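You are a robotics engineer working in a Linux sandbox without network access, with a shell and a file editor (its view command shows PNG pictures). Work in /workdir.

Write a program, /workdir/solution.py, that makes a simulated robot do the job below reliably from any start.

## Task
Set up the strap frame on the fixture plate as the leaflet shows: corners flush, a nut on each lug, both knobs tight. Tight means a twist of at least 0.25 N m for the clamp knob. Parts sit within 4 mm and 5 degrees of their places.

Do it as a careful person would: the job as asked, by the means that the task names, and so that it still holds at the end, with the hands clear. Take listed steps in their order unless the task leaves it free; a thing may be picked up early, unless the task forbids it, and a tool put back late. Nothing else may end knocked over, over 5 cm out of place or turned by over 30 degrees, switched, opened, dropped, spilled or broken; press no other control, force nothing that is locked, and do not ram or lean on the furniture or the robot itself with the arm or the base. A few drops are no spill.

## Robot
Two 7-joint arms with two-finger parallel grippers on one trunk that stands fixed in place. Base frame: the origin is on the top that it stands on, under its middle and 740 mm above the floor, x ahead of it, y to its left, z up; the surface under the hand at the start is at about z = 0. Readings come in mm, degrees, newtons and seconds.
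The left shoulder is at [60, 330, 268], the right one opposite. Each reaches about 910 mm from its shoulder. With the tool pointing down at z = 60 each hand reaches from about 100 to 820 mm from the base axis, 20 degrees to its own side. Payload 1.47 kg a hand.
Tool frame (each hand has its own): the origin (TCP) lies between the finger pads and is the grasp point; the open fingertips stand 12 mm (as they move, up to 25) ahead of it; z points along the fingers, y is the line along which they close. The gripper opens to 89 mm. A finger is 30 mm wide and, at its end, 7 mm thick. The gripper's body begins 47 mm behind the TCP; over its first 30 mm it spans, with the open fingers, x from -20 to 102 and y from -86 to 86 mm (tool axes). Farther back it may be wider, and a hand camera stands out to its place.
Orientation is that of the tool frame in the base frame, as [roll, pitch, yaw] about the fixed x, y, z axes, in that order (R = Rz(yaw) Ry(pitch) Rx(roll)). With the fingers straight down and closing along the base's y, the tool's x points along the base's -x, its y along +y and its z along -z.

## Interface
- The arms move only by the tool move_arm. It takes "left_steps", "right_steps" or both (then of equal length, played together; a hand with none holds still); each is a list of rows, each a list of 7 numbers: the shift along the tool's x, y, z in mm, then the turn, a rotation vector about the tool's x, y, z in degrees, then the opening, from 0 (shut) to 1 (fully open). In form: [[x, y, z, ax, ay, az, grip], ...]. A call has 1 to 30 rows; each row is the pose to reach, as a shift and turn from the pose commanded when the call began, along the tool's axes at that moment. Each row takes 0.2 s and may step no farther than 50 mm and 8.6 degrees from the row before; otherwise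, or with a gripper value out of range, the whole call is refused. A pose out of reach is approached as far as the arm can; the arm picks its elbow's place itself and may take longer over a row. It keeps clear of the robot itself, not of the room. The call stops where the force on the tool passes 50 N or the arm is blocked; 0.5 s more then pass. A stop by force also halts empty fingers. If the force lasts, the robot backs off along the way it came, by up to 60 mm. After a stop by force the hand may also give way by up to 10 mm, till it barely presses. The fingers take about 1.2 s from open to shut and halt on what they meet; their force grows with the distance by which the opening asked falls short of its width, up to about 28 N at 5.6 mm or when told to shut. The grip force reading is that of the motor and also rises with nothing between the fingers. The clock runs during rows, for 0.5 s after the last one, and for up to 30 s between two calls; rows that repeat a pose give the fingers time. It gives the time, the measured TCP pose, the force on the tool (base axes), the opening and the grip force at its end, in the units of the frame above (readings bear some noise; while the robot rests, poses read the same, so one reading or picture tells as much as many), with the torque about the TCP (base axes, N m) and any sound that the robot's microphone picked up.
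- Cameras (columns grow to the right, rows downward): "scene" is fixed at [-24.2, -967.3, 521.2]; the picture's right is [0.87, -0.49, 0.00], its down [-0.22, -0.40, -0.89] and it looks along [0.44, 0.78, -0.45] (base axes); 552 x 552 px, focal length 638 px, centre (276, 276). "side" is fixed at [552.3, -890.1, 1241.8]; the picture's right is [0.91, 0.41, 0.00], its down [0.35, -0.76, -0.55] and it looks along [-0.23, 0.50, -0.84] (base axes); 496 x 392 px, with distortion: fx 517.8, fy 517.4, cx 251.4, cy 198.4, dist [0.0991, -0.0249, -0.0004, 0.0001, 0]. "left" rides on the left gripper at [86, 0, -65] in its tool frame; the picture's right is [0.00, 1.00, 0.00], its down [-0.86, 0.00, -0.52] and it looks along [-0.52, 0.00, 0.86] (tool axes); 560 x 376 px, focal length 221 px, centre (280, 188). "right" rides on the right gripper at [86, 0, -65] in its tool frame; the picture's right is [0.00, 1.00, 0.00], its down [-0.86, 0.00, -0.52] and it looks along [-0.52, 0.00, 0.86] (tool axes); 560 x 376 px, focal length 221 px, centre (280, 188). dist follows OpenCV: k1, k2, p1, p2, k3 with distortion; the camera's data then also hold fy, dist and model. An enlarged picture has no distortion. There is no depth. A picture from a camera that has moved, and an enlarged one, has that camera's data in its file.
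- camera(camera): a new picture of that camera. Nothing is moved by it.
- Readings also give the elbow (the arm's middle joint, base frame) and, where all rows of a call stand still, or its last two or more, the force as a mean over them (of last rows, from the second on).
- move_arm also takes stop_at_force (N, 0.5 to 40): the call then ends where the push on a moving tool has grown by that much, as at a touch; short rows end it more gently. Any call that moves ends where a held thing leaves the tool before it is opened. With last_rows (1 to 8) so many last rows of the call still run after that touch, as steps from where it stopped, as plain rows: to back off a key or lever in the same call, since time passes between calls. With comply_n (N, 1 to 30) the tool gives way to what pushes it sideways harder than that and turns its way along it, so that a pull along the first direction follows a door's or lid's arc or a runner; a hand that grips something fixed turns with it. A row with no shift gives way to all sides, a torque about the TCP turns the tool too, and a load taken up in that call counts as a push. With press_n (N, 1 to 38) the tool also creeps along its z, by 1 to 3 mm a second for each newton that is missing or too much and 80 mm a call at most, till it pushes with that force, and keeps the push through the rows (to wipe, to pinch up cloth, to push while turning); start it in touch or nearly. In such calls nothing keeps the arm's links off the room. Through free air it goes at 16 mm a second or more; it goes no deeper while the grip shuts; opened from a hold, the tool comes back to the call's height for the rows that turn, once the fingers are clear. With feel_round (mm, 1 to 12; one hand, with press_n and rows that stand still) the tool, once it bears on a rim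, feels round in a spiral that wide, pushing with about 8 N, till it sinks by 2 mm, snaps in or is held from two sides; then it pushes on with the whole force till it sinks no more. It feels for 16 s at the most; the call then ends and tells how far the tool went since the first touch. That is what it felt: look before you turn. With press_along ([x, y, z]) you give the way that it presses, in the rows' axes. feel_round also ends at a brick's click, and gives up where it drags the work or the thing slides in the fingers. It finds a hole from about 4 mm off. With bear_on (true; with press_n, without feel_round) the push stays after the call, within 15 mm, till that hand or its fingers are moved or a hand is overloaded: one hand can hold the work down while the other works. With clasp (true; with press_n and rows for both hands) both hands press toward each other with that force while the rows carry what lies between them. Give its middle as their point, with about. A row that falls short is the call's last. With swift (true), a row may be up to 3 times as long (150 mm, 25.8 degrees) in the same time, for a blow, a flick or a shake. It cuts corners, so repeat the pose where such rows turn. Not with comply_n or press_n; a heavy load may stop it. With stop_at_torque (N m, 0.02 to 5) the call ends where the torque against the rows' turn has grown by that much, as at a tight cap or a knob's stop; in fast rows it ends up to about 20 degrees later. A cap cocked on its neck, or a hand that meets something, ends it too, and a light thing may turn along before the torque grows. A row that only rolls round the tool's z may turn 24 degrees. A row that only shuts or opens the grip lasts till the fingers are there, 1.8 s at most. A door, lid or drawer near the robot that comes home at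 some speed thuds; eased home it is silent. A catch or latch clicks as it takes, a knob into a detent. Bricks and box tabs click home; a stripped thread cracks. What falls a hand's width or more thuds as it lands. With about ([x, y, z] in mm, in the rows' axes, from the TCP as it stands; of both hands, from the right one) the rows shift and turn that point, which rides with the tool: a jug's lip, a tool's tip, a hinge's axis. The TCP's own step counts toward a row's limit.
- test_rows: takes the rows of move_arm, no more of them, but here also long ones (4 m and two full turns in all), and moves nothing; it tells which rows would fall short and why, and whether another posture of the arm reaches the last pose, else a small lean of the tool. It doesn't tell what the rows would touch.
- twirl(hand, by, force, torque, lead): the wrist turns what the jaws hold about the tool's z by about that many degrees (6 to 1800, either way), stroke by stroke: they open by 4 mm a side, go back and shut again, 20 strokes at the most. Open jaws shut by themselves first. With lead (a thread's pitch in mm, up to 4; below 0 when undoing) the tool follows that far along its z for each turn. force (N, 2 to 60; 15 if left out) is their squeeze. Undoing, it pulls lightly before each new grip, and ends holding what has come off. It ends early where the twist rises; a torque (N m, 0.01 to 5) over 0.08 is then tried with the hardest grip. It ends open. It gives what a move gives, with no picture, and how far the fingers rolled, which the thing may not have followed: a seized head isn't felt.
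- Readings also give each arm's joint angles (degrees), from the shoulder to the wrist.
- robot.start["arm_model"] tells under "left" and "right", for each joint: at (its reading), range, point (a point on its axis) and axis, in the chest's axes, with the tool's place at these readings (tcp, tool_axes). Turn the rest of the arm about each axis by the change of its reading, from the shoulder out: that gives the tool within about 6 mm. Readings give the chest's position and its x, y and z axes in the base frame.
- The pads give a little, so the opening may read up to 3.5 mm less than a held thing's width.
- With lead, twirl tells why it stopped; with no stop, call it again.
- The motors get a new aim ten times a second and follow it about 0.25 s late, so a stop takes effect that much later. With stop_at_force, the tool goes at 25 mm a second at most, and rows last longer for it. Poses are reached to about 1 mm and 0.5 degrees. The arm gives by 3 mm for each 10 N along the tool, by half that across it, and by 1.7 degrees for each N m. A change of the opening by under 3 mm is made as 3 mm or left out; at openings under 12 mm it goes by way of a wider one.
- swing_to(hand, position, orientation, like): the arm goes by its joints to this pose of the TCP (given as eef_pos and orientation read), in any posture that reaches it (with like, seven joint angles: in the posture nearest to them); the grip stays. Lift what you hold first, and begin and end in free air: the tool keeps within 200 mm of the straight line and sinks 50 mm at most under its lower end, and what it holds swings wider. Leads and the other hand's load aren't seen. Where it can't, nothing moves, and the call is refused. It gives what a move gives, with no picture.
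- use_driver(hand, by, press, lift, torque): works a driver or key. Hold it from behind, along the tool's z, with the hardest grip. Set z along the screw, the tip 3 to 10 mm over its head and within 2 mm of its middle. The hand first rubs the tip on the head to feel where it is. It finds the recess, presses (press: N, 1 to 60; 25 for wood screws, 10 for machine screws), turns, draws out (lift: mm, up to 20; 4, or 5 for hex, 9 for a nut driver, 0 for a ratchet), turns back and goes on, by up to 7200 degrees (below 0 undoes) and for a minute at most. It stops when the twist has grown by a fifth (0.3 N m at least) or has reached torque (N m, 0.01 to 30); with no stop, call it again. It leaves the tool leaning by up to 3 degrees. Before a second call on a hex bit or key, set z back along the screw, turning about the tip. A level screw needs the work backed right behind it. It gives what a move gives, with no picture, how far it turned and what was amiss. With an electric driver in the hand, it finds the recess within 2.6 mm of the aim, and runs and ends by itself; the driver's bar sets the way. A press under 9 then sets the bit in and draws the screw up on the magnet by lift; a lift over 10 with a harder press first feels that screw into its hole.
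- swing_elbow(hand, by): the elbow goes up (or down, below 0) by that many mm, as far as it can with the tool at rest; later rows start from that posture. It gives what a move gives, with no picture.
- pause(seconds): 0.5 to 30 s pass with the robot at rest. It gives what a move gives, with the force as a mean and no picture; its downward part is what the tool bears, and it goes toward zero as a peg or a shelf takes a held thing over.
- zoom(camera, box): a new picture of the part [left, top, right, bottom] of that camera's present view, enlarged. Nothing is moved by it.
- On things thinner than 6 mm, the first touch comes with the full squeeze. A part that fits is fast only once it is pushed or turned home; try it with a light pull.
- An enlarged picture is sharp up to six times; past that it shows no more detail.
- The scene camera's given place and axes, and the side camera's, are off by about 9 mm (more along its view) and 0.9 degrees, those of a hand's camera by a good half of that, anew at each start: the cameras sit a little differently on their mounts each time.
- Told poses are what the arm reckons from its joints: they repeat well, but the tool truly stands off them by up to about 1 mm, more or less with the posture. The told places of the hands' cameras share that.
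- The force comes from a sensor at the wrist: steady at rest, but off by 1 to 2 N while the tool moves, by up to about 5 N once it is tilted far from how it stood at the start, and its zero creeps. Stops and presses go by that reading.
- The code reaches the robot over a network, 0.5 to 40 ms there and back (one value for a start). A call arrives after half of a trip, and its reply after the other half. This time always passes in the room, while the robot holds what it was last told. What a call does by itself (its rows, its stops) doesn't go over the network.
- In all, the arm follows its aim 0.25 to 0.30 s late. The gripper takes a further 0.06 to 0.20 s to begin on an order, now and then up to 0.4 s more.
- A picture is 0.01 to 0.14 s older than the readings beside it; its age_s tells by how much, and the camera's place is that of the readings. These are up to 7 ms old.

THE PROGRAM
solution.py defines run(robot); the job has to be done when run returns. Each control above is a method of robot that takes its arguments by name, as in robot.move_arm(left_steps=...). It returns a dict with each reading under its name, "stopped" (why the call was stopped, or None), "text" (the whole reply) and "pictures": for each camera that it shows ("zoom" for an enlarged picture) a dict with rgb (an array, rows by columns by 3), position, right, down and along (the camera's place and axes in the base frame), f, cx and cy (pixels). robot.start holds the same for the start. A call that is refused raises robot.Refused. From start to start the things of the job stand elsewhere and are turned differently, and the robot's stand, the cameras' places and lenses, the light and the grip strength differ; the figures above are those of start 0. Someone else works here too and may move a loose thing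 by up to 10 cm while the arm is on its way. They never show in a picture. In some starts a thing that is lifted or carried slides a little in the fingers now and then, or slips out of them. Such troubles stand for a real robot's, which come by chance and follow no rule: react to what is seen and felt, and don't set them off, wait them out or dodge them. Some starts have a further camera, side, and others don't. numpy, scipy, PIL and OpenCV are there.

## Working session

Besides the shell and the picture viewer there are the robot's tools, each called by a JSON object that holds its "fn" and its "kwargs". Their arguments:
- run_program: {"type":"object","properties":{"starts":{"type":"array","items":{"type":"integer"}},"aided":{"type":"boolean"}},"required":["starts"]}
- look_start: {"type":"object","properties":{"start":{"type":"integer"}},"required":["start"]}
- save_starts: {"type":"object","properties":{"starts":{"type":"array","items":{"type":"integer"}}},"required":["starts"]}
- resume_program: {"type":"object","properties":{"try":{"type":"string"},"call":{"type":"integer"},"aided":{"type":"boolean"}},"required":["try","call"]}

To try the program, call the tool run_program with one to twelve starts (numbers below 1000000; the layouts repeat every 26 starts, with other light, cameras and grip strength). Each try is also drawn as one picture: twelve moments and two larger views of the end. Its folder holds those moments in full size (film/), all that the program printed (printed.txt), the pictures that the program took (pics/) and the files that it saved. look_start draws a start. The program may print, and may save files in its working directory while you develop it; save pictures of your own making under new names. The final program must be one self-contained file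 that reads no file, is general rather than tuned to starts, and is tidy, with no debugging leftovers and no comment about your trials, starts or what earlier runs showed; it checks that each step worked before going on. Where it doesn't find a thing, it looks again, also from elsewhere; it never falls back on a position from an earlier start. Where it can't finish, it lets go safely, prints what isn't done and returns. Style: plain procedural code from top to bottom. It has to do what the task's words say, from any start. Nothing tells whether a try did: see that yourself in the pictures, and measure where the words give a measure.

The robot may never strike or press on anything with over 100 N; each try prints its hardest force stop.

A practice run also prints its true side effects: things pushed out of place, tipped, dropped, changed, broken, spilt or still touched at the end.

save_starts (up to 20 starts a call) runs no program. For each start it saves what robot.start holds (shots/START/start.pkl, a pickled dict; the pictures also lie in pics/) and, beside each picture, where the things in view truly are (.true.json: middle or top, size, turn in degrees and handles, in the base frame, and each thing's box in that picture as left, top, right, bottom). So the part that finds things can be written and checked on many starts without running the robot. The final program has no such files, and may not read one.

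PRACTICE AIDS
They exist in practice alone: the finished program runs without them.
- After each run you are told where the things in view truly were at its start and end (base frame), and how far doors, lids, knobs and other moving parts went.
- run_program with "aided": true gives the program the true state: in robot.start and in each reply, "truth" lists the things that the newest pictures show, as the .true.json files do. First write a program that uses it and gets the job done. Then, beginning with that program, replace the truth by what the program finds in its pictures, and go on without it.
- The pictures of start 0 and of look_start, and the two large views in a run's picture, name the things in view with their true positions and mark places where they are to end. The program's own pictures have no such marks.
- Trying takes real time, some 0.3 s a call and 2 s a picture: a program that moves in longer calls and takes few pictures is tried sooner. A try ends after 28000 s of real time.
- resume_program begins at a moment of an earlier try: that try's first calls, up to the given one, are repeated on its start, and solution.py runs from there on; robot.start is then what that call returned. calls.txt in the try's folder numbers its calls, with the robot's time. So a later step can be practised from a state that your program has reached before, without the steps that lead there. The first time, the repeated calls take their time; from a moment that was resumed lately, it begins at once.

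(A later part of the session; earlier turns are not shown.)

```bash
cd /workdir; cat dev/p1_shapes.py dev/p2_vision.py
```

```text
"""Sets up the strap frame on the fixture plate, in the order of the leaflet.

Lengths are in mm and angles in degrees. A pose is a 4 x 4 matrix. A thing is a dict with its
kind and its pose; a kind's own origin lies under its middle, with z up as it is fitted.
"""
from functools import partial
from itertools import combinations
from types import SimpleNamespace

import cv2
import numpy as np
from numpy.linalg import inv, norm
from scipy.optimize import least_squares
from scipy.spatial import ConvexHull, cKDTree
from scipy.spatial.transform import Rotation

job = SimpleNamespace()


class Trouble(Exception):
    """A step did not work."""


class Hopeless(Exception):
    """The job cannot be finished."""


# ---------------------------------------------------------------- poses

def turn(rotvec):
    return Rotation.from_rotvec(rotvec, degrees=True).as_matrix()


def rotvec_of(axes):
    return Rotation.from_matrix(axes).as_rotvec(degrees=True)


def pose(place=(0, 0, 0), axes=np.eye(3)):
    T = np.eye(4)
    T[:3, :3], T[:3, 3] = axes, place
    return T


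def flat(x, y, z=0, yaw=0):
    return pose((x, y, z), turn((0, 0, yaw)))


def raised(T, height):
    return flat(0, 0, height) @ T


def apply(T, points):
    return np.asarray(points) @ T[:3, :3].T + T[:3, 3]


def backed(T, distance):
    """A tool's pose moved up, square to the line on which the fingers close."""
    way = (0, 0, 1) - T[2, 1] * T[:3, 1]
    return pose(distance * way / norm(way)) @ T


def apart(A, B):
    """The distance and the angle between two poses."""
    return norm(A[:3, 3] - B[:3, 3]), norm(rotvec_of(A[:3, :3] @ B[:3, :3].T))


def heading(direction):
    return np.degrees(np.arctan2(direction[1], direction[0]))


def lean(T):
    """The angle between a pose's z and the vertical."""
    return np.degrees(np.arccos(np.clip(T[..., 2, 2], -1, 1)))


def hand_axes(yaw, tilt):
    """Fingers down, the camera on the side opposite to yaw and lifted by tilt."""
    return turn((0, 0, yaw)) @ turn((0, tilt, 0)) @ np.diag((-1.0, 1.0, -1.0))


# ---------------------------------------------------------------- shapes

def box(xs, ys, zs):
    return np.array([(x, y, z) for x in xs for y in ys for z in zs], float)


def lathe(*profile, sides=40, at=(0, 0)):
    angles = np.arange(sides) * 2 * np.pi / sides
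    return np.array([(at[0] + r * np.cos(a), at[1] + r * np.sin(a), z) for r, z in profile for a in angles])


def star_grip():
    angles = np.radians([lobe + off for lobe in range(0, 360, 60) for off in (-12, -6, 0, 6, 12)])
    radii = 18.3 + 1.7 * np.cos(6 * angles)
    return np.array([((r - inset) * np.cos(a), (r - inset) * np.sin(a), z)
                     for inset, z in ((0, 14), (0, 24.4), (3.5, 27.5)) for a, r in zip(angles, radii)])


def planes_of(piece):
    return np.unique(ConvexHull(piece).equations.round(5), axis=0)


def skin_of(piece, step):
    """Points spread over the surface of a convex piece."""
    points = []
    for a, b, c in piece[ConvexHull(piece).simplices]:
        n = int(max(norm(b - a), norm(c - a), norm(c - b)) / step) + 1
        u, v = np.nonzero(np.add.outer(np.arange(n + 1), np.arange(n + 1)) <= n)
        points.append(a + np.outer(u, b - a) / n + np.outer(v, c - a) / n)
    points = np.vstack(points)
    return points[np.unique(np.rint(points / step * 1.5), axis=0, return_index=True)[1]]


def by_y(points):
    return np.asfortranarray(points[points[:, 1].argsort()])


def shape(pieces, rims=(), step=1.5, skin=3.0):
    """A model made of convex pieces, with its edges sampled; a hole's rim is its corners and the way it faces."""
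    lines = [(a, b, facing, facing) for rim, facing in rims for a, b in zip(rim, np.roll(rim, 1, axis=0))]
    for piece in pieces:
        hull = ConvexHull(piece)
        for face, neighbours in enumerate(hull.neighbors):
            for corner, other in enumerate(neighbours):
                n1, n2 = hull.equations[face, :3], hull.equations[other, :3]
                if other > face and n1 @ n2 < 0.9999:
                    lines.append((*piece[np.delete(hull.simplices[face], corner)], n1, n2))
    edges = []
    for a, b, n1, n2 in lines:
        n = max(1, round(norm(b - a) / step))
        edges += [(a + (b - a) * (k + 0.5) / n, (b - a) / n, n1, n2) for k in range(n)]
    point, along, n1, n2 = np.array(edges, float).transpose(1, 0, 2)
    corners, bend = np.vstack(pieces), (n1 * n2).sum(1)
    middle = (corners.min(0) + corners.max(0)) / 2
    return dict(pieces=pieces, hulls=[planes_of(piece) for piece in pieces], corners=corners, middle=middle,
                radius=norm(corners - middle, axis=1).max(), bounds=(corners.min(0), corners.max(0)),
                skin=np.vstack([skin_of(piece, skin) for piece in pieces] + [point[bend < 0.82]]),
                point=point, along=along, n1=n1, n2=n2,
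                crease=np.where(bend > 0.99999, 1.0, np.where(bend < 0.82, 0.5, 0.0)))


def hole(at, z, radius, facing=1):
    return lathe((radius * 1.008, z), sides=24, at=at), (0, 0, facing)


def drilled(piece, radius, step=1.5):
    return shape([piece], [hole((0, 0), piece[:, 2].max(), radius), hole((0, 0), 0, radius, -1)], step)


def square_tube(length):
    arc = np.radians((0, 30, 60, 90))
    piece = np.array([(x, side * (10 + 2.5 * np.cos(a)), 12.5 + up * (10 + 2.5 * np.sin(a)))
                      for x in (-length / 2, length / 2) for side in (-1, 1) for up in (-1, 1) for a in arc])
    return shape([piece], [(box((end * length / 2,), (-10.5, 10.5), (2, 23))[[0, 1, 3, 2]], (end, 0, 0))
                           for end in (-1, 1)])


PLATE_TOP, STUD_TOP, PIN_TOP = 18, 50, 34
HOLES = [(x, y) for x in (-75, -25, 25, 75) for y in (-125, -75, -25, 25, 75, 125)]
STUDS = [(0, 50), (0, -50)]
PINS = [(25, 125), (-25, -125)]

SHAPES = {
    'plate': shape([box((-100, 100), (-150, 150), (-PLATE_TOP, 0))], [hole(at, 0, 8) for at in HOLES], 3, 4),
    'plate fittings': shape([lathe((4.9, 0), (4.9, 48.5), (3.4, STUD_TOP), sides=16, at=at) for at in STUDS]
                            + [box((-12, 12), (side * 150, side * 172), (-PLATE_TOP, -8)) for side in (-1, 1)]
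                            + [box((-98, -91), (-140, 140), (0, 0.3))]),
    'rack': shape([box((-52, 52), (-85, 85), (0, 15))],
                  [hole((x, y), 15, 8.4) for x in (-28, 28) for y in (-56, 0, 56)], 3),
    'rail': shape([box((-29, 29), (-109, 109), (0, 4)), box((-9, 9), (-102, 102), (4, 15))], step=3),
    'leaflet': shape([np.vstack([box((0, 4), (-214, 214), (2,)), box((139, 143), (-214, 214), (271,))])], (), 8, 12),
    'wall': shape([box((470, 500), (-900, 900), (0, 600))], (), 300, 30),
    'column': shape([lathe((64, 0), (64, 12), sides=24), lathe((50, 12), (50, 190), sides=24),
                     lathe((62, 190), (62, 330), sides=24), box((-100, -40), (-35, 35), (0, 70))], (), 20, 8),
    'stand': shape([lathe((52, 0), (52, 135), sides=24), lathe((30, 135), (30, 400), sides=12)], (), 20, 8),
    'clutter': shape([box((-7, 7), (-7, 7), (-120, 0))], (), 20, 7),
    'stop pin': shape([lathe((5.7, 0), (7.7, 1.8), (7.7, 11)),
                       lathe((11.7, 11), (12.5, 12), (12.5, 39.1), (10.5, 42))]),
    'locating pin': shape([lathe((5.7, 0), (7.85, 2), (7.85, 14.2)), lathe((5.2, 14.2), (5.2, 18), (4, 20)),
                           lathe((4, 18), (4, 42.7), (2, 48))], step=1),
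    'long tube': square_tube(208),
    'short tube': square_tube(72),
    'lug': drilled(box((-29, 29), (-20, 20), (0, 6)), 5.7),
    'nut': drilled(lathe((9.82, 0), (9.82, 9), sides=6), 4.2, 1),
    'bar': drilled(box((-62, 62), (-11, 11), (0, 10)), 5.6, 2),
    'washer': drilled(lathe((14, 0), (14, 4.6)), 5.3, 1),
    'knob': shape([star_grip(), lathe((9.4, 0), (9.4, 14))]),
}


def lying(kind, rotvec, period, level, slack=0):
    """A way to lie on a level top. After the period's turn it looks the same, at the level's height it is
    looked for, and let go within the slack's angle of it, it falls into it."""
    axes, model = turn(rotvec), SHAPES[kind]
    place = -axes @ model['middle']
    place[2] = -(model['corners'] @ axes[2]).min()
    return SimpleNamespace(pose=pose(place, axes), period=period, level=level, slack=slack)


COLOURS = {'rack': 'wood', 'rail': 'any', 'bar': 'blue', 'knob': 'red', 'stop pin': 'black', 'locating pin': 'brass'}

# For each kind, in the order in which they are looked for: the ways that it can lie, the fitted way first.
WAYS = {kind: [lying(kind, *way) for way in ways] for kind, *ways in (
    ('rack', ((0, 0, 0), 180, 14)),
    ('rail', ((0, 0, 0), 180, 3)),
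    ('bar', ((0, 0, 0), 180, 9, 56), ((90, 0, 0), 180, 20)),
    ('knob', ((0, 0, 0), 60, 23, 12), ((-55, 0, 0), 360, 17, 28), ((90, 0, 0), 360, 19), ((180, 0, 0), 60, 12, 20)),
    ('long tube', ((0, 0, 0), 180, 22, 30)),
    ('stop pin', ((0, 0, 0), 1, 36, 5), ((0, 90, 0), 360, 13, 25), ((180, 0, 0), 1, 27, 12)),
    ('locating pin', ((0, 0, 0), 1, 11, 8), ((0, 99.7, 0), 360, 6, 40)),
    ('lug', ((0, 0, 0), 180, 5, 60)),
    ('short tube', ((0, 0, 0), 180, 22, 30), ((0, 90, 0), 90, 68)),
    ('washer', ((0, 0, 0), 1, 4, 60), ((90, 0, 0), 180, 18)),
    ('nut', ((0, 0, 0), 60, 8, 56), ((90, 0, 0), 180, 9)))}

# The leaflet's steps: the kind and its place on the plate.
PLAN = ([('stop pin', flat(x, y, -12)) for x in (75, -75) for y in (75, -75)]
        + [('locating pin', flat(x, y, -14)) for x, y in PINS]
        + [('long tube', flat(x, 0, 0, 90)) for x in (50, -50)]
        + [('short tube', flat(0, y)) for y in (91.2, -91.2)]
        + [('lug', flat(x, y)) for x, y in PINS]
        + [('nut', flat(x, y, 6)) for x, y in PINS]
        + [('bar', flat(x, y, 25)) for x, y in STUDS]
        + [('washer', flat(x, y, 35)) for x, y in STUDS]
        + [('knob', flat(x, y, 40)) for x, y in STUDS])


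def finger_reach(width):
    """How far the fingertips stand ahead of the TCP; they swing on an arc."""
    return np.sqrt(52.6 ** 2 - ((width - 20) / 2) ** 2) - 27.3


def finger_boxes(inner, outer):
    """Both fingers as (low, high) corners in the tool's frame, for all openings from inner to outer."""
    tip, back = finger_reach(np.clip(20, inner, outer)), min(finger_reach(inner), finger_reach(outer))
    sections = ((15, 7, back - 41, tip), (9, 14, back - 41, tip - 7.7), (14, 24, back - 54, tip - 41),
                (13, 43, -75, back - 54))
    return [np.sort([(-half, side * inner / 2, low), (half, side * (outer / 2 + thick), high)], axis=0)
            for half, thick, low, high in sections for side in (-1, 1)]


BODY_BOXES = [np.array(corners, float) for corners in (
    ((-25, -50, -75), (25, 50, -47)), ((-54, -50, -150), (40, 50, -72)), ((20, -24, -115), (103, 24, -47)),
    ((-46, -46, -290), (46, 46, -150)))]


# ---------------------------------------------------------------- fitting shapes to pictures

def make_view(picture, hand, tool_pose, width):
    """A picture with its camera's pose, as told and as calibrated, and the fingers that are in the way."""
    axes = Rotation.from_matrix(np.array([picture['right'], picture['down'], picture['along']]).T).as_matrix()
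    told = pose(picture['position'], axes)
    fingers = [apply(tool_pose, box(*(corners + ((-1,), (1,))).T)) for corners in finger_boxes(width, width)]
    return dict(rgb=picture['rgb'], told=told, eye=told @ job.camera_fix[hand], hand=hand, f=picture['f'],
                centre=np.array((picture['cx'], picture['cy'])), size=np.array(picture['rgb'].shape[1::-1]),
                fingers=fingers, finger_hulls=[planes_of(piece) for piece in fingers], cache={})


def pixels(view, points):
    local = apply(inv(view['eye']), points)
    return view['centre'] + view['f'] * local[..., :2] / np.maximum(local[..., 2:], 1)


def hidden(points, eye, hulls):
    """Which points lie behind or inside one of the convex hulls, seen from the eye."""
    out = np.zeros(len(points), bool)
    for planes in hulls:
        rate = (eye - points) @ planes[:, :3].T + 1e-9
        crossing = -(points @ planes[:, :3].T + planes[:, 3] + 0.15) / rate
        enter = np.where(rate < 0, crossing, -np.inf).max(1)
        leave = np.where(rate > 0, crossing, np.inf).min(1)
        out |= (enter < leave) & (leave > 0) & (enter < 1)
    return out


def in_sight(view, points, others):
    """Which points the view shows, past the fingers and the other things."""
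    uv, eye = pixels(view, points), view['eye'][:3, 3]
    seen = ((uv > 4) & (uv < view['size'] - 4)).all(1) & ~hidden(points, eye, view['finger_hulls'])
    rays = (points - eye) / norm(points - eye, axis=1)[:, None]
    for other in others:
        model, back = SHAPES[other['kind']], inv(other['pose'])
        near = seen & (norm(np.cross(rays, middle_of(other) - eye), axis=1) < model['radius'])
        if near.any():
            seen[near] = ~hidden(apply(back, points[near]), apply(back, eye), model['hulls'])
    return seen


def without(things, *left_out):
    return [thing for thing in things if not any(thing is other for other in left_out)]


def middle_of(thing):
    return apply(thing['pose'], SHAPES[thing['kind']]['middle'])


def edges_from(eye, model, most):
    """Which of a shape's edge points show from a place in its own frame, and the weights of all."""
    front1, front2 = (((eye - model['point']) * model[side]).sum(1) > 0 for side in ('n1', 'n2'))
    weight = np.where(front1 != front2, 1.0, model['crease'] * front1)
    keep = np.flatnonzero(weight)
    keep = keep[::len(keep) // most + 1]
    return keep[~hidden(model['point'][keep], eye, model['hulls'])], weight


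def outline(view, model, T, others, most=600):
    """The edge points that the view should show: places, pixels, normals in the picture and weights."""
    keep, weight = edges_from(apply(inv(T), view['eye'][:3, 3]), model, most)
    keep = keep[in_sight(view, apply(T, model['point'][keep]), others)]
    points = apply(T, model['point'][keep])
    uv = pixels(view, points)
    tangent = (pixels(view, points + 0.01 * model['along'][keep] @ T[:3, :3].T) - uv) * 100
    length = norm(tangent, axis=1) + 1e-6
    return points, uv, tangent[:, ::-1] * (-1, 1) / length[:, None], weight[keep] * length


def edge_strength(view, uv, normal, step, reach):
    """The contrast across each edge point, at so many steps to either side of it."""
    level = int(np.clip(np.log2(step) + 0.5, 0, 3))
    if 'pyramid' not in view['cache']:
        pyramid = view['cache']['pyramid'] = [cv2.GaussianBlur(view['rgb'].astype(np.float32), (0, 0), 0.7)]
        for _ in range(3):
            pyramid.append(cv2.pyrDown(pyramid[-1]))
    line = uv[:, None] - 0.5 + normal[:, None] * np.arange(-reach - 1, reach + 2)[:, None] * step
    slide = normal[:, None, ::-1] * (1.2 * step, -1.2 * step)
    colour = sum(cv2.remap(view['cache']['pyramid'][level], np.float32((line + k * slide) / 2 ** level), None,
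                           cv2.INTER_LINEAR, borderMode=cv2.BORDER_REPLICATE) for k in (-1, 0, 1)) / 3
    slope = colour[:, 2:] - colour[:, :-2]
    return np.sqrt(slope.mean(2) ** 2 + 3 * slope.var(2)) / (colour.mean((1, 2))[:, None] + 25)


def edge_readings(views, model, T, basis, others, scale, reach):
    """For all edge points: how they shift with the pose, the contrast round them and their weight."""
    shifts, strengths, weights = [np.zeros((0, 6))], [np.zeros((0, 2 * reach + 1))], [np.zeros(0)]
    for view in views:
        points, uv, normal, weight = outline(view, model, T, others)
        if len(points) >= 8:
            arm = points - apply(T, model['middle'])
            motion = basis[:3].T[:, None] + np.cross(np.radians(basis[3:].T)[:, None], arm)
            shift = ((pixels(view, points + 0.001 * motion) - uv) * normal).sum(2).T * 1000
            step = max(1.0, np.percentile(norm(shift, axis=1), 90) * scale / 7)
            shifts.append(shift / step)
            strengths.append(edge_strength(view, uv, normal, step, reach))
            weights.append(weight / max(2 * step, weight.mean()))
    return np.vstack(shifts), np.vstack(strengths), np.concatenate(weights)


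TRIALS = np.vstack([np.zeros(6), np.random.default_rng(0).uniform(-1, 1, (1200, 6))])


def fit(views, kind, T, spread, others=(), axes=np.eye(3), rounds=4):
    """Moves a pose, by about its spread along and round the axes, till the shape's edges lie on the
    pictures' edges. Gives the pose and the share of the outline that was found."""
    model, spread = SHAPES[kind], np.array(spread, float)
    basis, free = np.kron(np.eye(2), axes) * spread, spread > 0
    moved, share = np.zeros(6), 0.0
    for scale in [0.5 ** k for k in range(rounds)] + [0, 0, 0]:
        reach = 10 if scale else 4
        shift, strength, weight = edge_readings(views, model, T, basis, others, scale, reach)
        rows = np.arange(len(shift))
        if not len(rows):
            return T, 0.0
        if scale:
            response = strength / (strength + 0.12) * weight[:, None] / weight.sum()
            response[:, [0, -1]] = np.median(response, axis=1)[:, None]
            trials = TRIALS * scale * free
            at = np.clip(np.rint(trials @ shift.T).astype(int) + reach, 0, 2 * reach)
            change = trials[(response[rows, at].sum(1) - 0.01 * ((trials + moved) ** 2).sum(1)).argmax()]
        else:
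            inner = strength[:, 1:-1]
            peaks = inner * (inner >= strength[:, :-2]) * (inner >= strength[:, 2:])
            best = (peaks * np.exp(-np.arange(1 - reach, reach) ** 2 / 8)).argmax(1)
            before, top, after = (strength[rows, best + k] for k in range(3))
            offset = best + 1 - reach + np.clip((after - before) / (2 * (2 * top - before - after) + 1e-6), -0.5, 0.5)
            trust = weight * peaks[rows, best] ** 2 / (top ** 2 + 0.06 ** 2)
            change = np.zeros(6)
            for _ in range(5):
                w = trust / (1 + (offset - shift @ change) ** 2) ** 2
                change = np.linalg.solve(shift.T @ (shift * w[:, None]) + 4 * np.eye(6),
                                         shift.T @ (w * offset) - 4 * moved)
            share = (trust / (1 + ((offset - shift @ change) / 1.5) ** 4)).sum() / weight.sum()
        moved += change
        twist, middle = basis @ change, apply(T, model['middle'])
        T = pose(middle + twist[:3], turn(twist[3:])) @ pose(-middle) @ T
    return T, share


def edge_hits(view, uv, normal):
    """From 0 to 1, how clearly a picture shows an edge at each point."""
    across = edge_strength(view, uv, normal, 1.0, 2)
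    along = edge_strength(view, uv, normal[:, ::-1] * (1, -1), 1.0, 1).mean(1)
    inner = across[:, 1:-1]
    clear = np.maximum((inner * (inner >= across[:, :-2]) * (inner >= across[:, 2:])).max(1) - along, 0)
    return clear ** 2 / (clear ** 2 + 0.04 ** 2)


def known_edges(view, things, low=-np.inf, high=np.inf):
    """The joint outline that the plate and the parts among the things should show, between two pixels of a view."""
    outlines = []
    for thing in things:
        if thing['kind'] in WAYS or 'plate' in thing['kind']:
            key = thing['kind'], thing['pose'].tobytes()
            if key not in view['cache']:
                view['cache'][key] = outline(view, SHAPES[thing['kind']], thing['pose'], (), 3000)
            outlines.append(view['cache'][key])
    points, uv, normal, weight = (np.concatenate(part) for part in zip(*outlines))
    keep = ((uv > low) & (uv < high)).all(1)
    keep[keep] = in_sight(view, points[keep], things)
    return points[keep], uv[keep], normal[keep], weight[keep]


def own_share(views, thing, others):
    """How much of a thing's outline the views show. Edges that other things account for do not count,
    and those of them that show where the thing would hide them count against it."""
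    found, total = 0, 1e-6
    for view in views:
        _, uv, normal, weight = outline(view, SHAPES[thing['kind']], thing['pose'], others)
        if len(uv) < 8:
            continue
        gap = 3 * max(1, view['f'] / norm(view['eye'][:3, 3] - middle_of(thing)))
        points, known_uv, known_normal, known_weight = known_edges(view, others, uv.min(0) - gap, uv.max(0) + gap)
        mine, theirs = (np.column_stack([place / gap, across[:, 0] ** 2 - across[:, 1] ** 2, 2 * across.prod(1)])
                        for place, across in ((uv, normal), (known_uv, known_normal)))
        own = cKDTree(theirs).query(mine)[0] > 1
        covered = ~in_sight(view, points, [thing]) & (cKDTree(mine).query(theirs)[0] > 1)
        found += (weight * own) @ edge_hits(view, uv, normal)
        total += weight @ np.where(own, 1, 0.25)
        if covered.any():
            found -= 0.5 * known_weight[covered] @ edge_hits(view, known_uv[covered], known_normal[covered])
    return found / total


def calibrate(views, plate):
    """Finds how one hand's camera sits on its mount, from its views of the plate. Gives the plate's pose."""
    marks, sightings = np.array([(x, y, 0) for x, y in HOLES], float), []
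    for view in views:
        seen = in_sight(view, apply(plate, marks), ())
        if seen.sum() >= 10:
            T, _ = fit([view], 'plate', plate, (20, 20, 18, 0, 0, 2))
            T, share = fit([view], 'plate', T, (3, 3, 3, 1.2, 1.2, 1.2), rounds=2)
            if share > 0.55:
                sightings.append((view, marks[seen], pixels(view, apply(T, marks[seen]))))
    if len(sightings) < 3:
        raise Trouble('the plate shows in too few pictures')

    def misses(values):
        fix, T = pose(values[:3], turn(values[3:6])), flat(*values[6:])
        return np.concatenate([((pixels(dict(view, eye=view['told'] @ fix), apply(T, points)) - seen_at).ravel()
                                * 200 / view['f']) for view, points, seen_at in sightings]
                              + [values[:3] / 8, values[3:6], [3 * (values[8] - PLATE_TOP)]])

    best = least_squares(misses, [0] * 6 + [*plate[:3, 3], heading(plate[:, 0])], loss='soft_l1', f_scale=0.5).x
    for view in views:
        job.camera_fix[view['hand']] = pose(best[:3], turn(best[3:6]))
        view['eye'] = view['told'] @ job.camera_fix[view['hand']]
    return flat(*best[6:])


# ---------------------------------------------------------------- finding things by colour

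CELL = 2.0
BENCH = ((-80, 760), (-780, 780))


def around(point, reach):
    return np.add.outer(point[:2], (-reach, reach))


def ramp(value, low, high):
    return np.clip((value - low) / (high - low), 0, 1)


def tints(view):
    """Per pixel: log brightness, log of red over green and log of blue over green."""
    red, green, blue = np.log(cv2.GaussianBlur(view['rgb'].astype(np.float32), (0, 0), 1.0) + 6).transpose(2, 0, 1)
    return np.dstack([(red + green + blue) / 3, red - green, blue - green])


def finger_mask(view):
    mask = np.zeros(view['rgb'].shape[:2], np.uint8)
    for piece in view['fingers']:
        cv2.fillConvexPoly(mask, cv2.convexHull(pixels(view, piece).astype(np.int32)), 1)
    return cv2.dilate(mask, np.ones((9, 9), np.uint8)) > 0


def learn_table_tint(view):
    """The bench top's tint in this hand's camera: the commonest one among the brighter pixels."""
    values = tints(view)[~finger_mask(view)][::7]
    values = values[values[:, 0] > np.percentile(values[:, 0], 50)]
    tint = np.median(values, axis=0)
    for _ in range(5):
        tint = np.median(values[norm(values[:, 1:] - tint[1:], axis=1) < 0.08], axis=0)
    job.table_tint[view['hand']] = tint


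def colour_map(view, colour):
    """Per pixel, from 0 to 100, how well it matches a colour; -1 where the fingers are."""
    if 'table' not in view['cache']:
        light, red, blue = (tints(view) - job.table_tint[view['hand']]).transpose(2, 0, 1)
        cool = blue - red
        table = ramp(np.abs(cool), 0.2, 0.1) * ramp(light, -1.2, -0.9)
        maps = dict(table=table, any=1 - table,
                    red=ramp(red, 0.4, 0.6),
                    blue=ramp(cool, 0.55, 0.8),
                    wood=ramp(cool, -0.14, -0.24) * ramp(red, 0.6, 0.45),
                    brass=ramp(blue + 0.8 * red, -0.2, -0.4) * ramp(red, 0.02, 0.1),
                    black=ramp(light - 0.4 * ramp(cool, 0.1, 0.2), -0.8, -1.15) * ramp(np.hypot(red, blue), 0.55, 0.4),
                    steel=ramp(cool, 0.08, 0.18) * ramp(cool, 0.7, 0.5) * ramp(light, -1.4, -1.1))
        fingers = finger_mask(view)
        view['cache'].update({name: np.int8(np.where(fingers, -1, 100 * m)) for name, m in maps.items()})
    return view['cache'][colour]


def looked_up(view, image, points):
    """An image's values where a view shows points, in hundreds; NaN where they are not in the picture."""
    uv = np.float32(pixels(view, points) - 0.5)
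    values = cv2.remap(image, uv.reshape(len(uv), -1, 2), None, cv2.INTER_NEAREST, borderValue=-1)
    return np.where(values < 0, np.nan, np.float32(values) / 100).reshape(points.shape[:-1])


def colour_at(view, colour, points):
    return looked_up(view, colour_map(view, colour), points)


def from_above(views, colour, xs, ys, z):
    """For each view, how well the cells of a level plane match a colour."""
    grid = np.stack(np.broadcast_arrays(xs[:, None], ys, z), axis=2)
    return np.array([colour_at(view, colour, grid) for view in views])


def mean_seen(values):
    return np.nansum(values, axis=0) / np.maximum(np.isfinite(values).sum(0), 1)


def depth_in(thing, points):
    """How deep points lie in a thing; below 0, they are at least that far outside."""
    local = apply(inv(thing['pose']), points)
    return np.max([-(local @ planes[:, :3].T + planes[:, 3]).max(-1) for planes in SHAPES[thing['kind']]['hulls']], 0)


def skin_points(thing):
    return apply(thing['pose'], SHAPES[thing['kind']]['skin'])


def near(thing, others, margin):
    reach = SHAPES[thing['kind']]['radius'] + margin
    return [other for other in others if other is not thing
            and norm(middle_of(other) - middle_of(thing)) < reach + SHAPES[other['kind']]['radius']]


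def overlaps(thing, others):
    """Whether a thing would be inside one of the others. An upright pin may be in a hole of the plate."""
    pegged = 'pin' in thing['kind'] and lean(thing['pose']) < 5
    depths = (depth_in(other, skin_points(thing)) for other in near(thing, others, 0)
              if not (pegged and other['kind'] == 'plate'))
    return any((depth > -0.5).mean() > 0.5 or (depth > 3).mean() > 0.05 for depth in depths)


def relief(things, xs, ys):
    """The height of the things over each cell."""
    heights = np.zeros((len(xs), len(ys)), np.float32)
    pieces = [apply(thing['pose'], piece) for thing in things for piece in SHAPES[thing['kind']]['pieces']]
    for piece in sorted(pieces, key=lambda piece: piece[:, 2].max()):
        cells = np.rint((piece[:, 1::-1] - (ys[0], xs[0])) / (xs[1] - xs[0])).astype(np.int32)
        cv2.fillConvexPoly(heights, cv2.convexHull(cells), float(piece[:, 2].max()))
    return heights


def footprint(kind, T, z):
    """Two filters: the mean over this cut through the shape, and over a ring round it."""
    ticks = CELL * np.arange(-(SHAPES[kind]['radius'] // CELL + 5), SHAPES[kind]['radius'] // CELL + 6)
    inside = depth_in(dict(kind=kind, pose=T), np.stack(np.broadcast_arrays(ticks[:, None], ticks, z), axis=2)) > 0
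    ring = (cv2.dilate(inside.astype(np.uint8), np.ones((7, 7), np.uint8)) > 0) & ~inside
    return inside / inside.sum(), ring / ring.sum()


def filtered(cells, kernel):
    return cv2.filter2D(cells.astype(np.float32), -1, kernel.astype(np.float32), borderType=cv2.BORDER_CONSTANT)


def proposals(views, kind, way, region, others, count):
    """The poses, on the bench or on other things, at which a kind's colour shows in its form."""
    rest, period, level, colour = way.pose, way.period, way.level, COLOURS.get(kind, 'steel')
    xs, ys = (np.arange(low, high, CELL) for low, high in region)
    yaws = np.arange(0, period, min(20, 300 / SHAPES[kind]['radius']))
    filters = [footprint(kind, flat(0, 0, 0, yaw) @ rest, level) for yaw in yaws]
    heights, poses = relief(others, xs, ys), []
    open_bench = cv2.dilate(heights, np.ones((11, 11), np.uint8)) == 0
    for support, low, high in ((0, 0, 8), (16, 8, 30), (45, 30, 60)):
        seen = mean_seen(from_above(views, colour, xs, ys, support + level)) * (heights < support + level + 2)
        busy = np.maximum(seen, open_bench * mean_seen(from_above(views, 'any', xs, ys, support + level)))
        scores = np.array([np.float16(filtered(seen, inside) - 0.9 * filtered(busy, ring)) for inside, ring in filters])
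        best = np.float32(scores.max(0)) * (heights >= low) * (heights < high)
        for _ in range(count):
            i, j = np.unravel_index(best.argmax(), best.shape)
            if best[i, j] < 0.2:
                break
            poses.append(flat(xs[i], ys[j], heights[i, j], yaws[scores[:, i, j].argmax()]) @ rest)
            cv2.circle(best, (int(j), int(i)), 9, 0, -1)
    return poses


def colour_share(views, thing, others):
    """How much of a thing's surface shows its colour."""
    colour, skin = COLOURS.get(thing['kind'], 'steel'), skin_points(thing)
    skin = skin[::len(skin) // 300 + 1]
    values = [colour_at(view, colour, skin)[in_sight(view, skin, others)] for view in views]
    return float(mean_seen(np.concatenate(values)))
```

```bash
cd /workdir; cat dev/p2b_search.py dev/p2c_find.py
```

```text
# ---------------------------------------------------------------- finding things by their edges

BINS = 8
DIRECTIONS = Rotation.random(200, random_state=0).apply((0, 0, 1))


def silhouettes(model):
    """For each of the directions: points spread over the outline that a shape shows from there, and their tangents."""
    if 'silhouettes' not in model:
        picks = []
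        for direction in DIRECTIONS:
            keep, weight = edges_from(model['middle'] + 300 * direction, model, 400)
            run = np.cumsum(weight[keep] * norm(np.cross(model['along'][keep], direction), axis=1))
            picks.append(keep[np.searchsorted(run, run[-1] * (np.arange(36) + 0.5) / 36)])
        model['silhouettes'] = np.float32((model['point'] - model['middle'])[picks]), np.float32(model['along'][picks])
    return model['silhouettes']


def bin_of(x, y):
    return np.rint(np.arctan2(y, x) * (BINS / np.pi)).astype(int) % BINS


def stray_edges(view, others):
    """For each direction and pixel: how strong an edge runs there that none of the known things accounts for."""
    image = cv2.GaussianBlur(view['rgb'].astype(np.float32), (0, 0), 1.0)
    slopes = [cv2.Sobel(image, -1, *order, scale=0.25) / (cv2.blur(image.mean(2), (9, 9))[..., None] + 25)
              for order in ((1, 0), (0, 1))]
    contrasts = []
    for angle in np.arange(BINS) * np.pi / BINS:
        slope = slopes[1] * np.float32(np.cos(angle)) - slopes[0] * np.float32(np.sin(angle))
        contrasts.append(np.sqrt(slope.mean(2) ** 2 + 3 * slope.var(2)))
    known, fingers = np.zeros((BINS, *image.shape[:2]), np.uint8), finger_mask(view)
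    _, uv, normal, _ = known_edges(view, others)
    for place, tangent in zip(uv, normal[:, ::-1] * (1, -1)):
        ends = np.int32([place - 3 * tangent, place + 3 * tangent]).tolist()
        for layer in bin_of(*tangent) + np.arange(-1, 2):
            cv2.line(known[layer % BINS], *ends, 1, 8)
    layers = []
    for k in range(BINS):
        strength = np.maximum(contrasts[k] - contrasts[k - BINS // 2] - 0.015, 0) * (known[k] == 0) * ~fingers
        layers.append(np.uint8(255 * strength / (strength + 0.06)))
    return layers


def spread_out(layers, reach):
    """Edge layers widened by so many pixels, less what chance would give in their neighbourhood."""
    disc = cv2.getStructuringElement(cv2.MORPH_ELLIPSE, (2 * reach + 1,) * 2)
    wide = [cv2.GaussianBlur(cv2.dilate(layer, disc), (0, 0), reach / 2) for layer in layers]
    return np.array([np.int8(np.int16(layer) // 2 - cv2.blur(layer, (12 * reach,) * 2) // 3) for layer in wide])


def edge_match(view, layers, model, axes, middles):
    """For many poses, from 0 to 1, how well the shape's outline meets the edge layers; NaN if it is out of view."""
    back = np.float32(inv(view['eye']))
    sights = np.einsum('nji,nj->ni', axes, np.float32(view['eye'][:3, 3]) - middles)
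    facing = (sights @ np.float32(DIRECTIONS.T)).argmax(1)
    turned = (back[:3, :3] @ axes).transpose(0, 2, 1)
    points, tangents = (values[facing] @ turned for values in silhouettes(model))
    points += apply(back, middles)[:, None]
    rays = points[..., :2] / np.maximum(points[..., 2:], 1)
    u, v = (np.int32(view['centre'][k] + np.float32(view['f']) * rays[..., k]) for k in range(2))
    inside = (u >= 0) & (u < view['size'][0]) & (v >= 0) & (v < view['size'][1])
    bins = bin_of(*(tangents[..., k] - rays[..., k] * tangents[..., 2] for k in range(2)))
    return np.where(inside.mean(1) > 0.6, (layers[bins, v * inside, u * inside] * inside).mean(1) / 127, np.nan)


def come_to_rest(model, axes, places, ground, rng):
    """Tips shapes over places on the ground till their middles are as low as can be. Gives their axes and middles."""
    xs, ys, heights = ground
    skin = model['skin'] - model['middle']
    skin = np.float32(skin[np.unique(np.rint(skin / max(5, model['radius'] / 9)), axis=0, return_index=True)[1]]).T
    axes, cells = np.float32(axes), np.float32((places - (xs[0], ys[0])) / CELL + 0.5)

    def height(axes, cells):
        i, j = (np.int32(axes[:, k] @ skin / CELL + cells[:, k, None]) for k in range(2))
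        under = heights.take(i * len(ys) + j, mode='clip')
        return (under - axes[:, 2] @ skin).max(1)

    z = height(axes, cells)
    for angle in (32, 22, 15, 10, 7, 4, 2):
        first = rng.uniform(0, 2 * np.pi)
        for side in first + np.arange(5) * 0.8 * np.pi:
            tipped = np.float32(turn((angle * np.cos(side), angle * np.sin(side), 0))) @ axes
            lower = height(tipped, cells)
            better = lower < z - 0.2
            axes[better], z[better] = tipped[better], lower[better]
    return axes, np.float32(np.column_stack([places, z]))


def edge_proposals(views, kind, region, others, count):
    """The poses, however they lean, at which a kind's outline best meets the edges that nothing else accounts for."""
    model, rng = SHAPES[kind], np.random.default_rng(0)
    xs, ys = (np.arange(low - 110, high + 110, CELL) for low, high in region)
    ground = xs, ys, relief([other for other in others if other['kind'] != 'clutter'], xs, ys)
    layers = [spread_out(stray_edges(view, others), 3) for view in views]

    grid = np.stack(np.broadcast_arrays(xs[:, None], ys, ground[2] + 8), axis=2)
    stir = mean_seen([looked_up(view, np.maximum(layer.max(0), 0), grid) for view, layer in zip(views, layers)])
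    stir = (cv2.GaussianBlur(stir, (0, 0), 4) ** 2 * (ground[2] < 100))[55:-55, 55:-55].ravel() + 1e-9
    places = grid[55:-55, 55:-55, :2].reshape(-1, 2)[rng.choice(len(stir), 60000, p=stir / stir.sum())]
    odds = np.array([1 + way.period * model['radius'] / 400 for way in WAYS[kind]])
    ways = np.array([way.pose[:3, :3] for way in WAYS[kind]])[rng.choice(len(odds), len(places), p=odds / odds.sum())]
    axes = turn(np.outer(rng.uniform(0, 360, len(places)), (0, 0, 1))) @ ways

    for survivors, children in ((400, 40), (100, 60), (count, 0)):
        batches = [come_to_rest(model, axes[k:k + 4000], places[k:k + 4000], ground, rng)
                   for k in range(0, len(axes), 4000)]
        scores = np.hstack([[edge_match(view, layer, model, *batch) for view, layer in zip(views, layers)]
                            for batch in batches])
        scores = np.nansum(scores, 0) / (np.isfinite(scores).sum(0) + 1)
        axes, middles = (np.concatenate(part)[np.argsort(-scores)] for part in zip(*batches))
        spots = np.column_stack([middles[:, :2] / 10, 1.5 * np.abs(axes[:, 2, 2])])
        best = np.sort(np.unique(np.rint(spots), axis=0, return_index=True)[1])[:survivors]
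        if not children:
            return [pose(middles[k], Rotation.from_matrix(axes[k]).as_matrix()) @ pose(-model['middle']) for k in best]
        best = np.repeat(best, children)
        places = middles[best, :2] + rng.normal(0, 2.5, (len(best), 2))
        axes = turn(np.outer(rng.normal(0, min(12, 200 / model['radius']), len(best)), (0, 0, 1))) @ axes[best]


# ---------------------------------------------------------------- finding things

def best_views(views, thing, others, count=4):
    """The views that show a thing largest and most nearly whole."""
    skin = skin_points(thing)
    skin = skin[::len(skin) // 40 + 1]
    worth = np.array([in_sight(view, skin, others).mean() ** 2 * view['f']
                      / norm(view['eye'][:3, 3] - middle_of(thing)) for view in views])
    return [views[k] for k in np.argsort(-worth)[:count] if worth[k] > 0.1 * worth.max()]


def rating(views, thing, others):
    """From 0 to 1, how sure it is that a thing lies as its pose says."""
    views = best_views(views, thing, others)
    if not views or overlaps(thing, others):
        return 0.0
    colour = ramp(colour_share(views, thing, others), -0.1, 0.4)
    return own_share(views, thing, others) * colour * (1 if len(views) > 1 else 0.7)


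def examine(views, kind, T, others):
    """Fits a kind near a pose, lying level or leaning on something, and tells how sure that is."""
    thing, radius = dict(kind=kind, pose=T, sure=0.0), SHAPES[kind]['radius']
    views = best_views(views, thing, others)
    if not views:
        return thing
    thing['pose'], share = fit(views, kind, T, (6, 6, 0, 0, 0, min(25, 500 / radius)), others)
    if kind == 'knob' and 5 < lean(T) < 175:
        thing['pose'], share = fit(views, kind, thing['pose'], (2, 2, 2, 0, 0, 30), others, thing['pose'][:3, :3])
    thing['sure'] = rating(views, thing, others)
    if len(views) > 1 and share > 0.2 and thing['sure'] < 0.8:
        sway = min(22, 500 / radius)
        leaning = dict(kind=kind, pose=fit(views, kind, thing['pose'], (4, 4, 6, sway, sway, sway / 2), others,
                                           rounds=5)[0])
        skin = skin_points(leaning)
        propped = any(depth_in(other, skin).max() > -2.5 for other in near(leaning, others, 5))
        leaning['sure'] = rating(views, leaning, others) - (0.07 if propped else 0.22)
        changed = abs(lean(leaning['pose']) - lean(T)) > 2 or abs(middle_of(leaning) - middle_of(thing))[2] > 2.5
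        if changed and skin[:, 2].min() > -2 and leaning['sure'] > thing['sure']:
            return leaning
    return thing


def surest(views, candidates, count, others):
    """Up to so many of the candidates, each of which is sure even where the ones before it are there."""
    found = []
    while len(found) < count:
        candidates = [thing for thing in candidates if thing['sure'] > 0.3]
        if not candidates:
            break
        found.append(max(candidates, key=lambda thing: thing['sure']))
        candidates = [dict(thing, sure=min(thing['sure'], rating(views, thing, others + found)))
                      if near(thing, found, 40) else thing for thing in without(candidates, *found)]
    return found


def find(views, kind, count, others, region, guesses=()):
    """Up to so many things of a kind, the surest first: at the guessed poses, by its colour in each way
    that it can lie, and at last by its edges alone."""
    searches = [partial(proposals, views, kind, way, region, others, count + 3) for way in WAYS[kind]]
    searches += [partial(edge_proposals, views, kind, region, others, count + 7)] * (kind in HOLDS)
    candidates, found = [examine(views, kind, T, others) for T in guesses], []
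    for search in searches:
        for T in search():
            thing = examine(views, kind, T, others)
            candidates.append(dict(thing, sure=thing['sure'] - 0.04 * (lean(T) > 3)))
        found = surest(views, candidates, count, others)
        if sum(thing['sure'] > 0.62 for thing in found) == count:
            break
    return found


def spot_plate(view):
    """The plate's rough pose: a blue-grey slab with the yellow stripe along its front. None if it is not seen."""
    xs, ys = (np.arange(low, high, CELL) for low, high in BENCH)
    slab = np.nan_to_num(from_above([view], 'any', xs, ys, PLATE_TOP)[0], nan=0.5)
    yellow, brown = (np.nan_to_num(from_above([view], colour, xs, ys, PLATE_TOP)[0]) for colour in ('brass', 'wood'))
    slab, yellow = slab * (1 - brown), cv2.dilate(yellow, np.ones((5, 5), np.uint8))
    candidates = []
    for yaw in range(0, 360, 4):
        inside, ring = footprint('plate', flat(0, 0, 0, yaw), -1)
        score = filtered(slab, inside - 0.8 * ring)
        for x, y in apply(flat(0, 0, 0, yaw), [(-95, y, 0) for y in range(-135, 136, 30)])[:, :2] / CELL:
            score += 0.05 * np.roll(yellow, (-round(x), -round(y)), (0, 1))
        i, j = np.unravel_index(score.argmax(), score.shape)
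        candidates.append((score.max(), xs[i], ys[j], yaw))
    _, x, y, yaw = max(candidates)
    T, _ = fit([view], 'plate', flat(x, y, PLATE_TOP, yaw), (12, 12, 18, 0, 0, 4))
    tipped, share = fit([view], 'plate', T, (3, 3, 3, 1.2, 1.2, 1.2), rounds=2)
    return flat(*tipped[:2, 3], PLATE_TOP, heading(tipped[:, 0])) if share > 0.45 else None


def find_leaflet(views, plate, others):
    """The leaflet's easel, looked for all over the space behind the plate."""
    fits = []
    for x in range(160, 380, 45):
        for y in range(-150, 151, 60):
            T = plate @ flat(x, y, -PLATE_TOP)
            fits.append(fit(best_views(views, dict(kind='leaflet', pose=T), ()), 'leaflet', T,
                            (30, 40, 0, 0, 0, 10), others, rounds=5))
    T, share = max(fits, key=lambda found: found[1])
    return [dict(kind='leaflet', pose=T)] if share > 0.45 else []


def find_clutter(views, known):
    """Posts that fill whatever else stands near the parts: space where no view sees through to the bare top."""
    xs, ys = (np.arange(low, high, 12.0) for low, high in BENCH)
    parts = [thing for thing in known if thing['kind'] in WAYS]
    solid = cv2.dilate(relief(parts, xs, ys), np.ones((27, 27), np.uint8)) > 0
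    solid &= cv2.dilate(relief(known, xs, ys), np.ones((3, 3), np.uint8)) == 0
    tops = np.zeros(solid.shape)
    for z in range(15, 120, 15):
        bare = from_above(views, 'table', xs, ys, z)
        grid = np.stack(np.broadcast_arrays(xs[:, None], ys, z), axis=2)
        for view, cells in zip(views, bare):
            cells[~in_sight(view, grid.reshape(-1, 3), known).reshape(solid.shape)] = np.nan
        solid &= np.isfinite(bare).any(0) & (np.nan_to_num(bare).max(0) < 0.5)
        solid = cv2.morphologyEx(solid.astype(np.uint8), cv2.MORPH_OPEN, np.ones((4, 4), np.uint8)) > 0
        tops[solid] = z + 10
    return [dict(kind='clutter', pose=flat(xs[i], ys[j], tops[i, j])) for i, j in np.argwhere(tops)]
```

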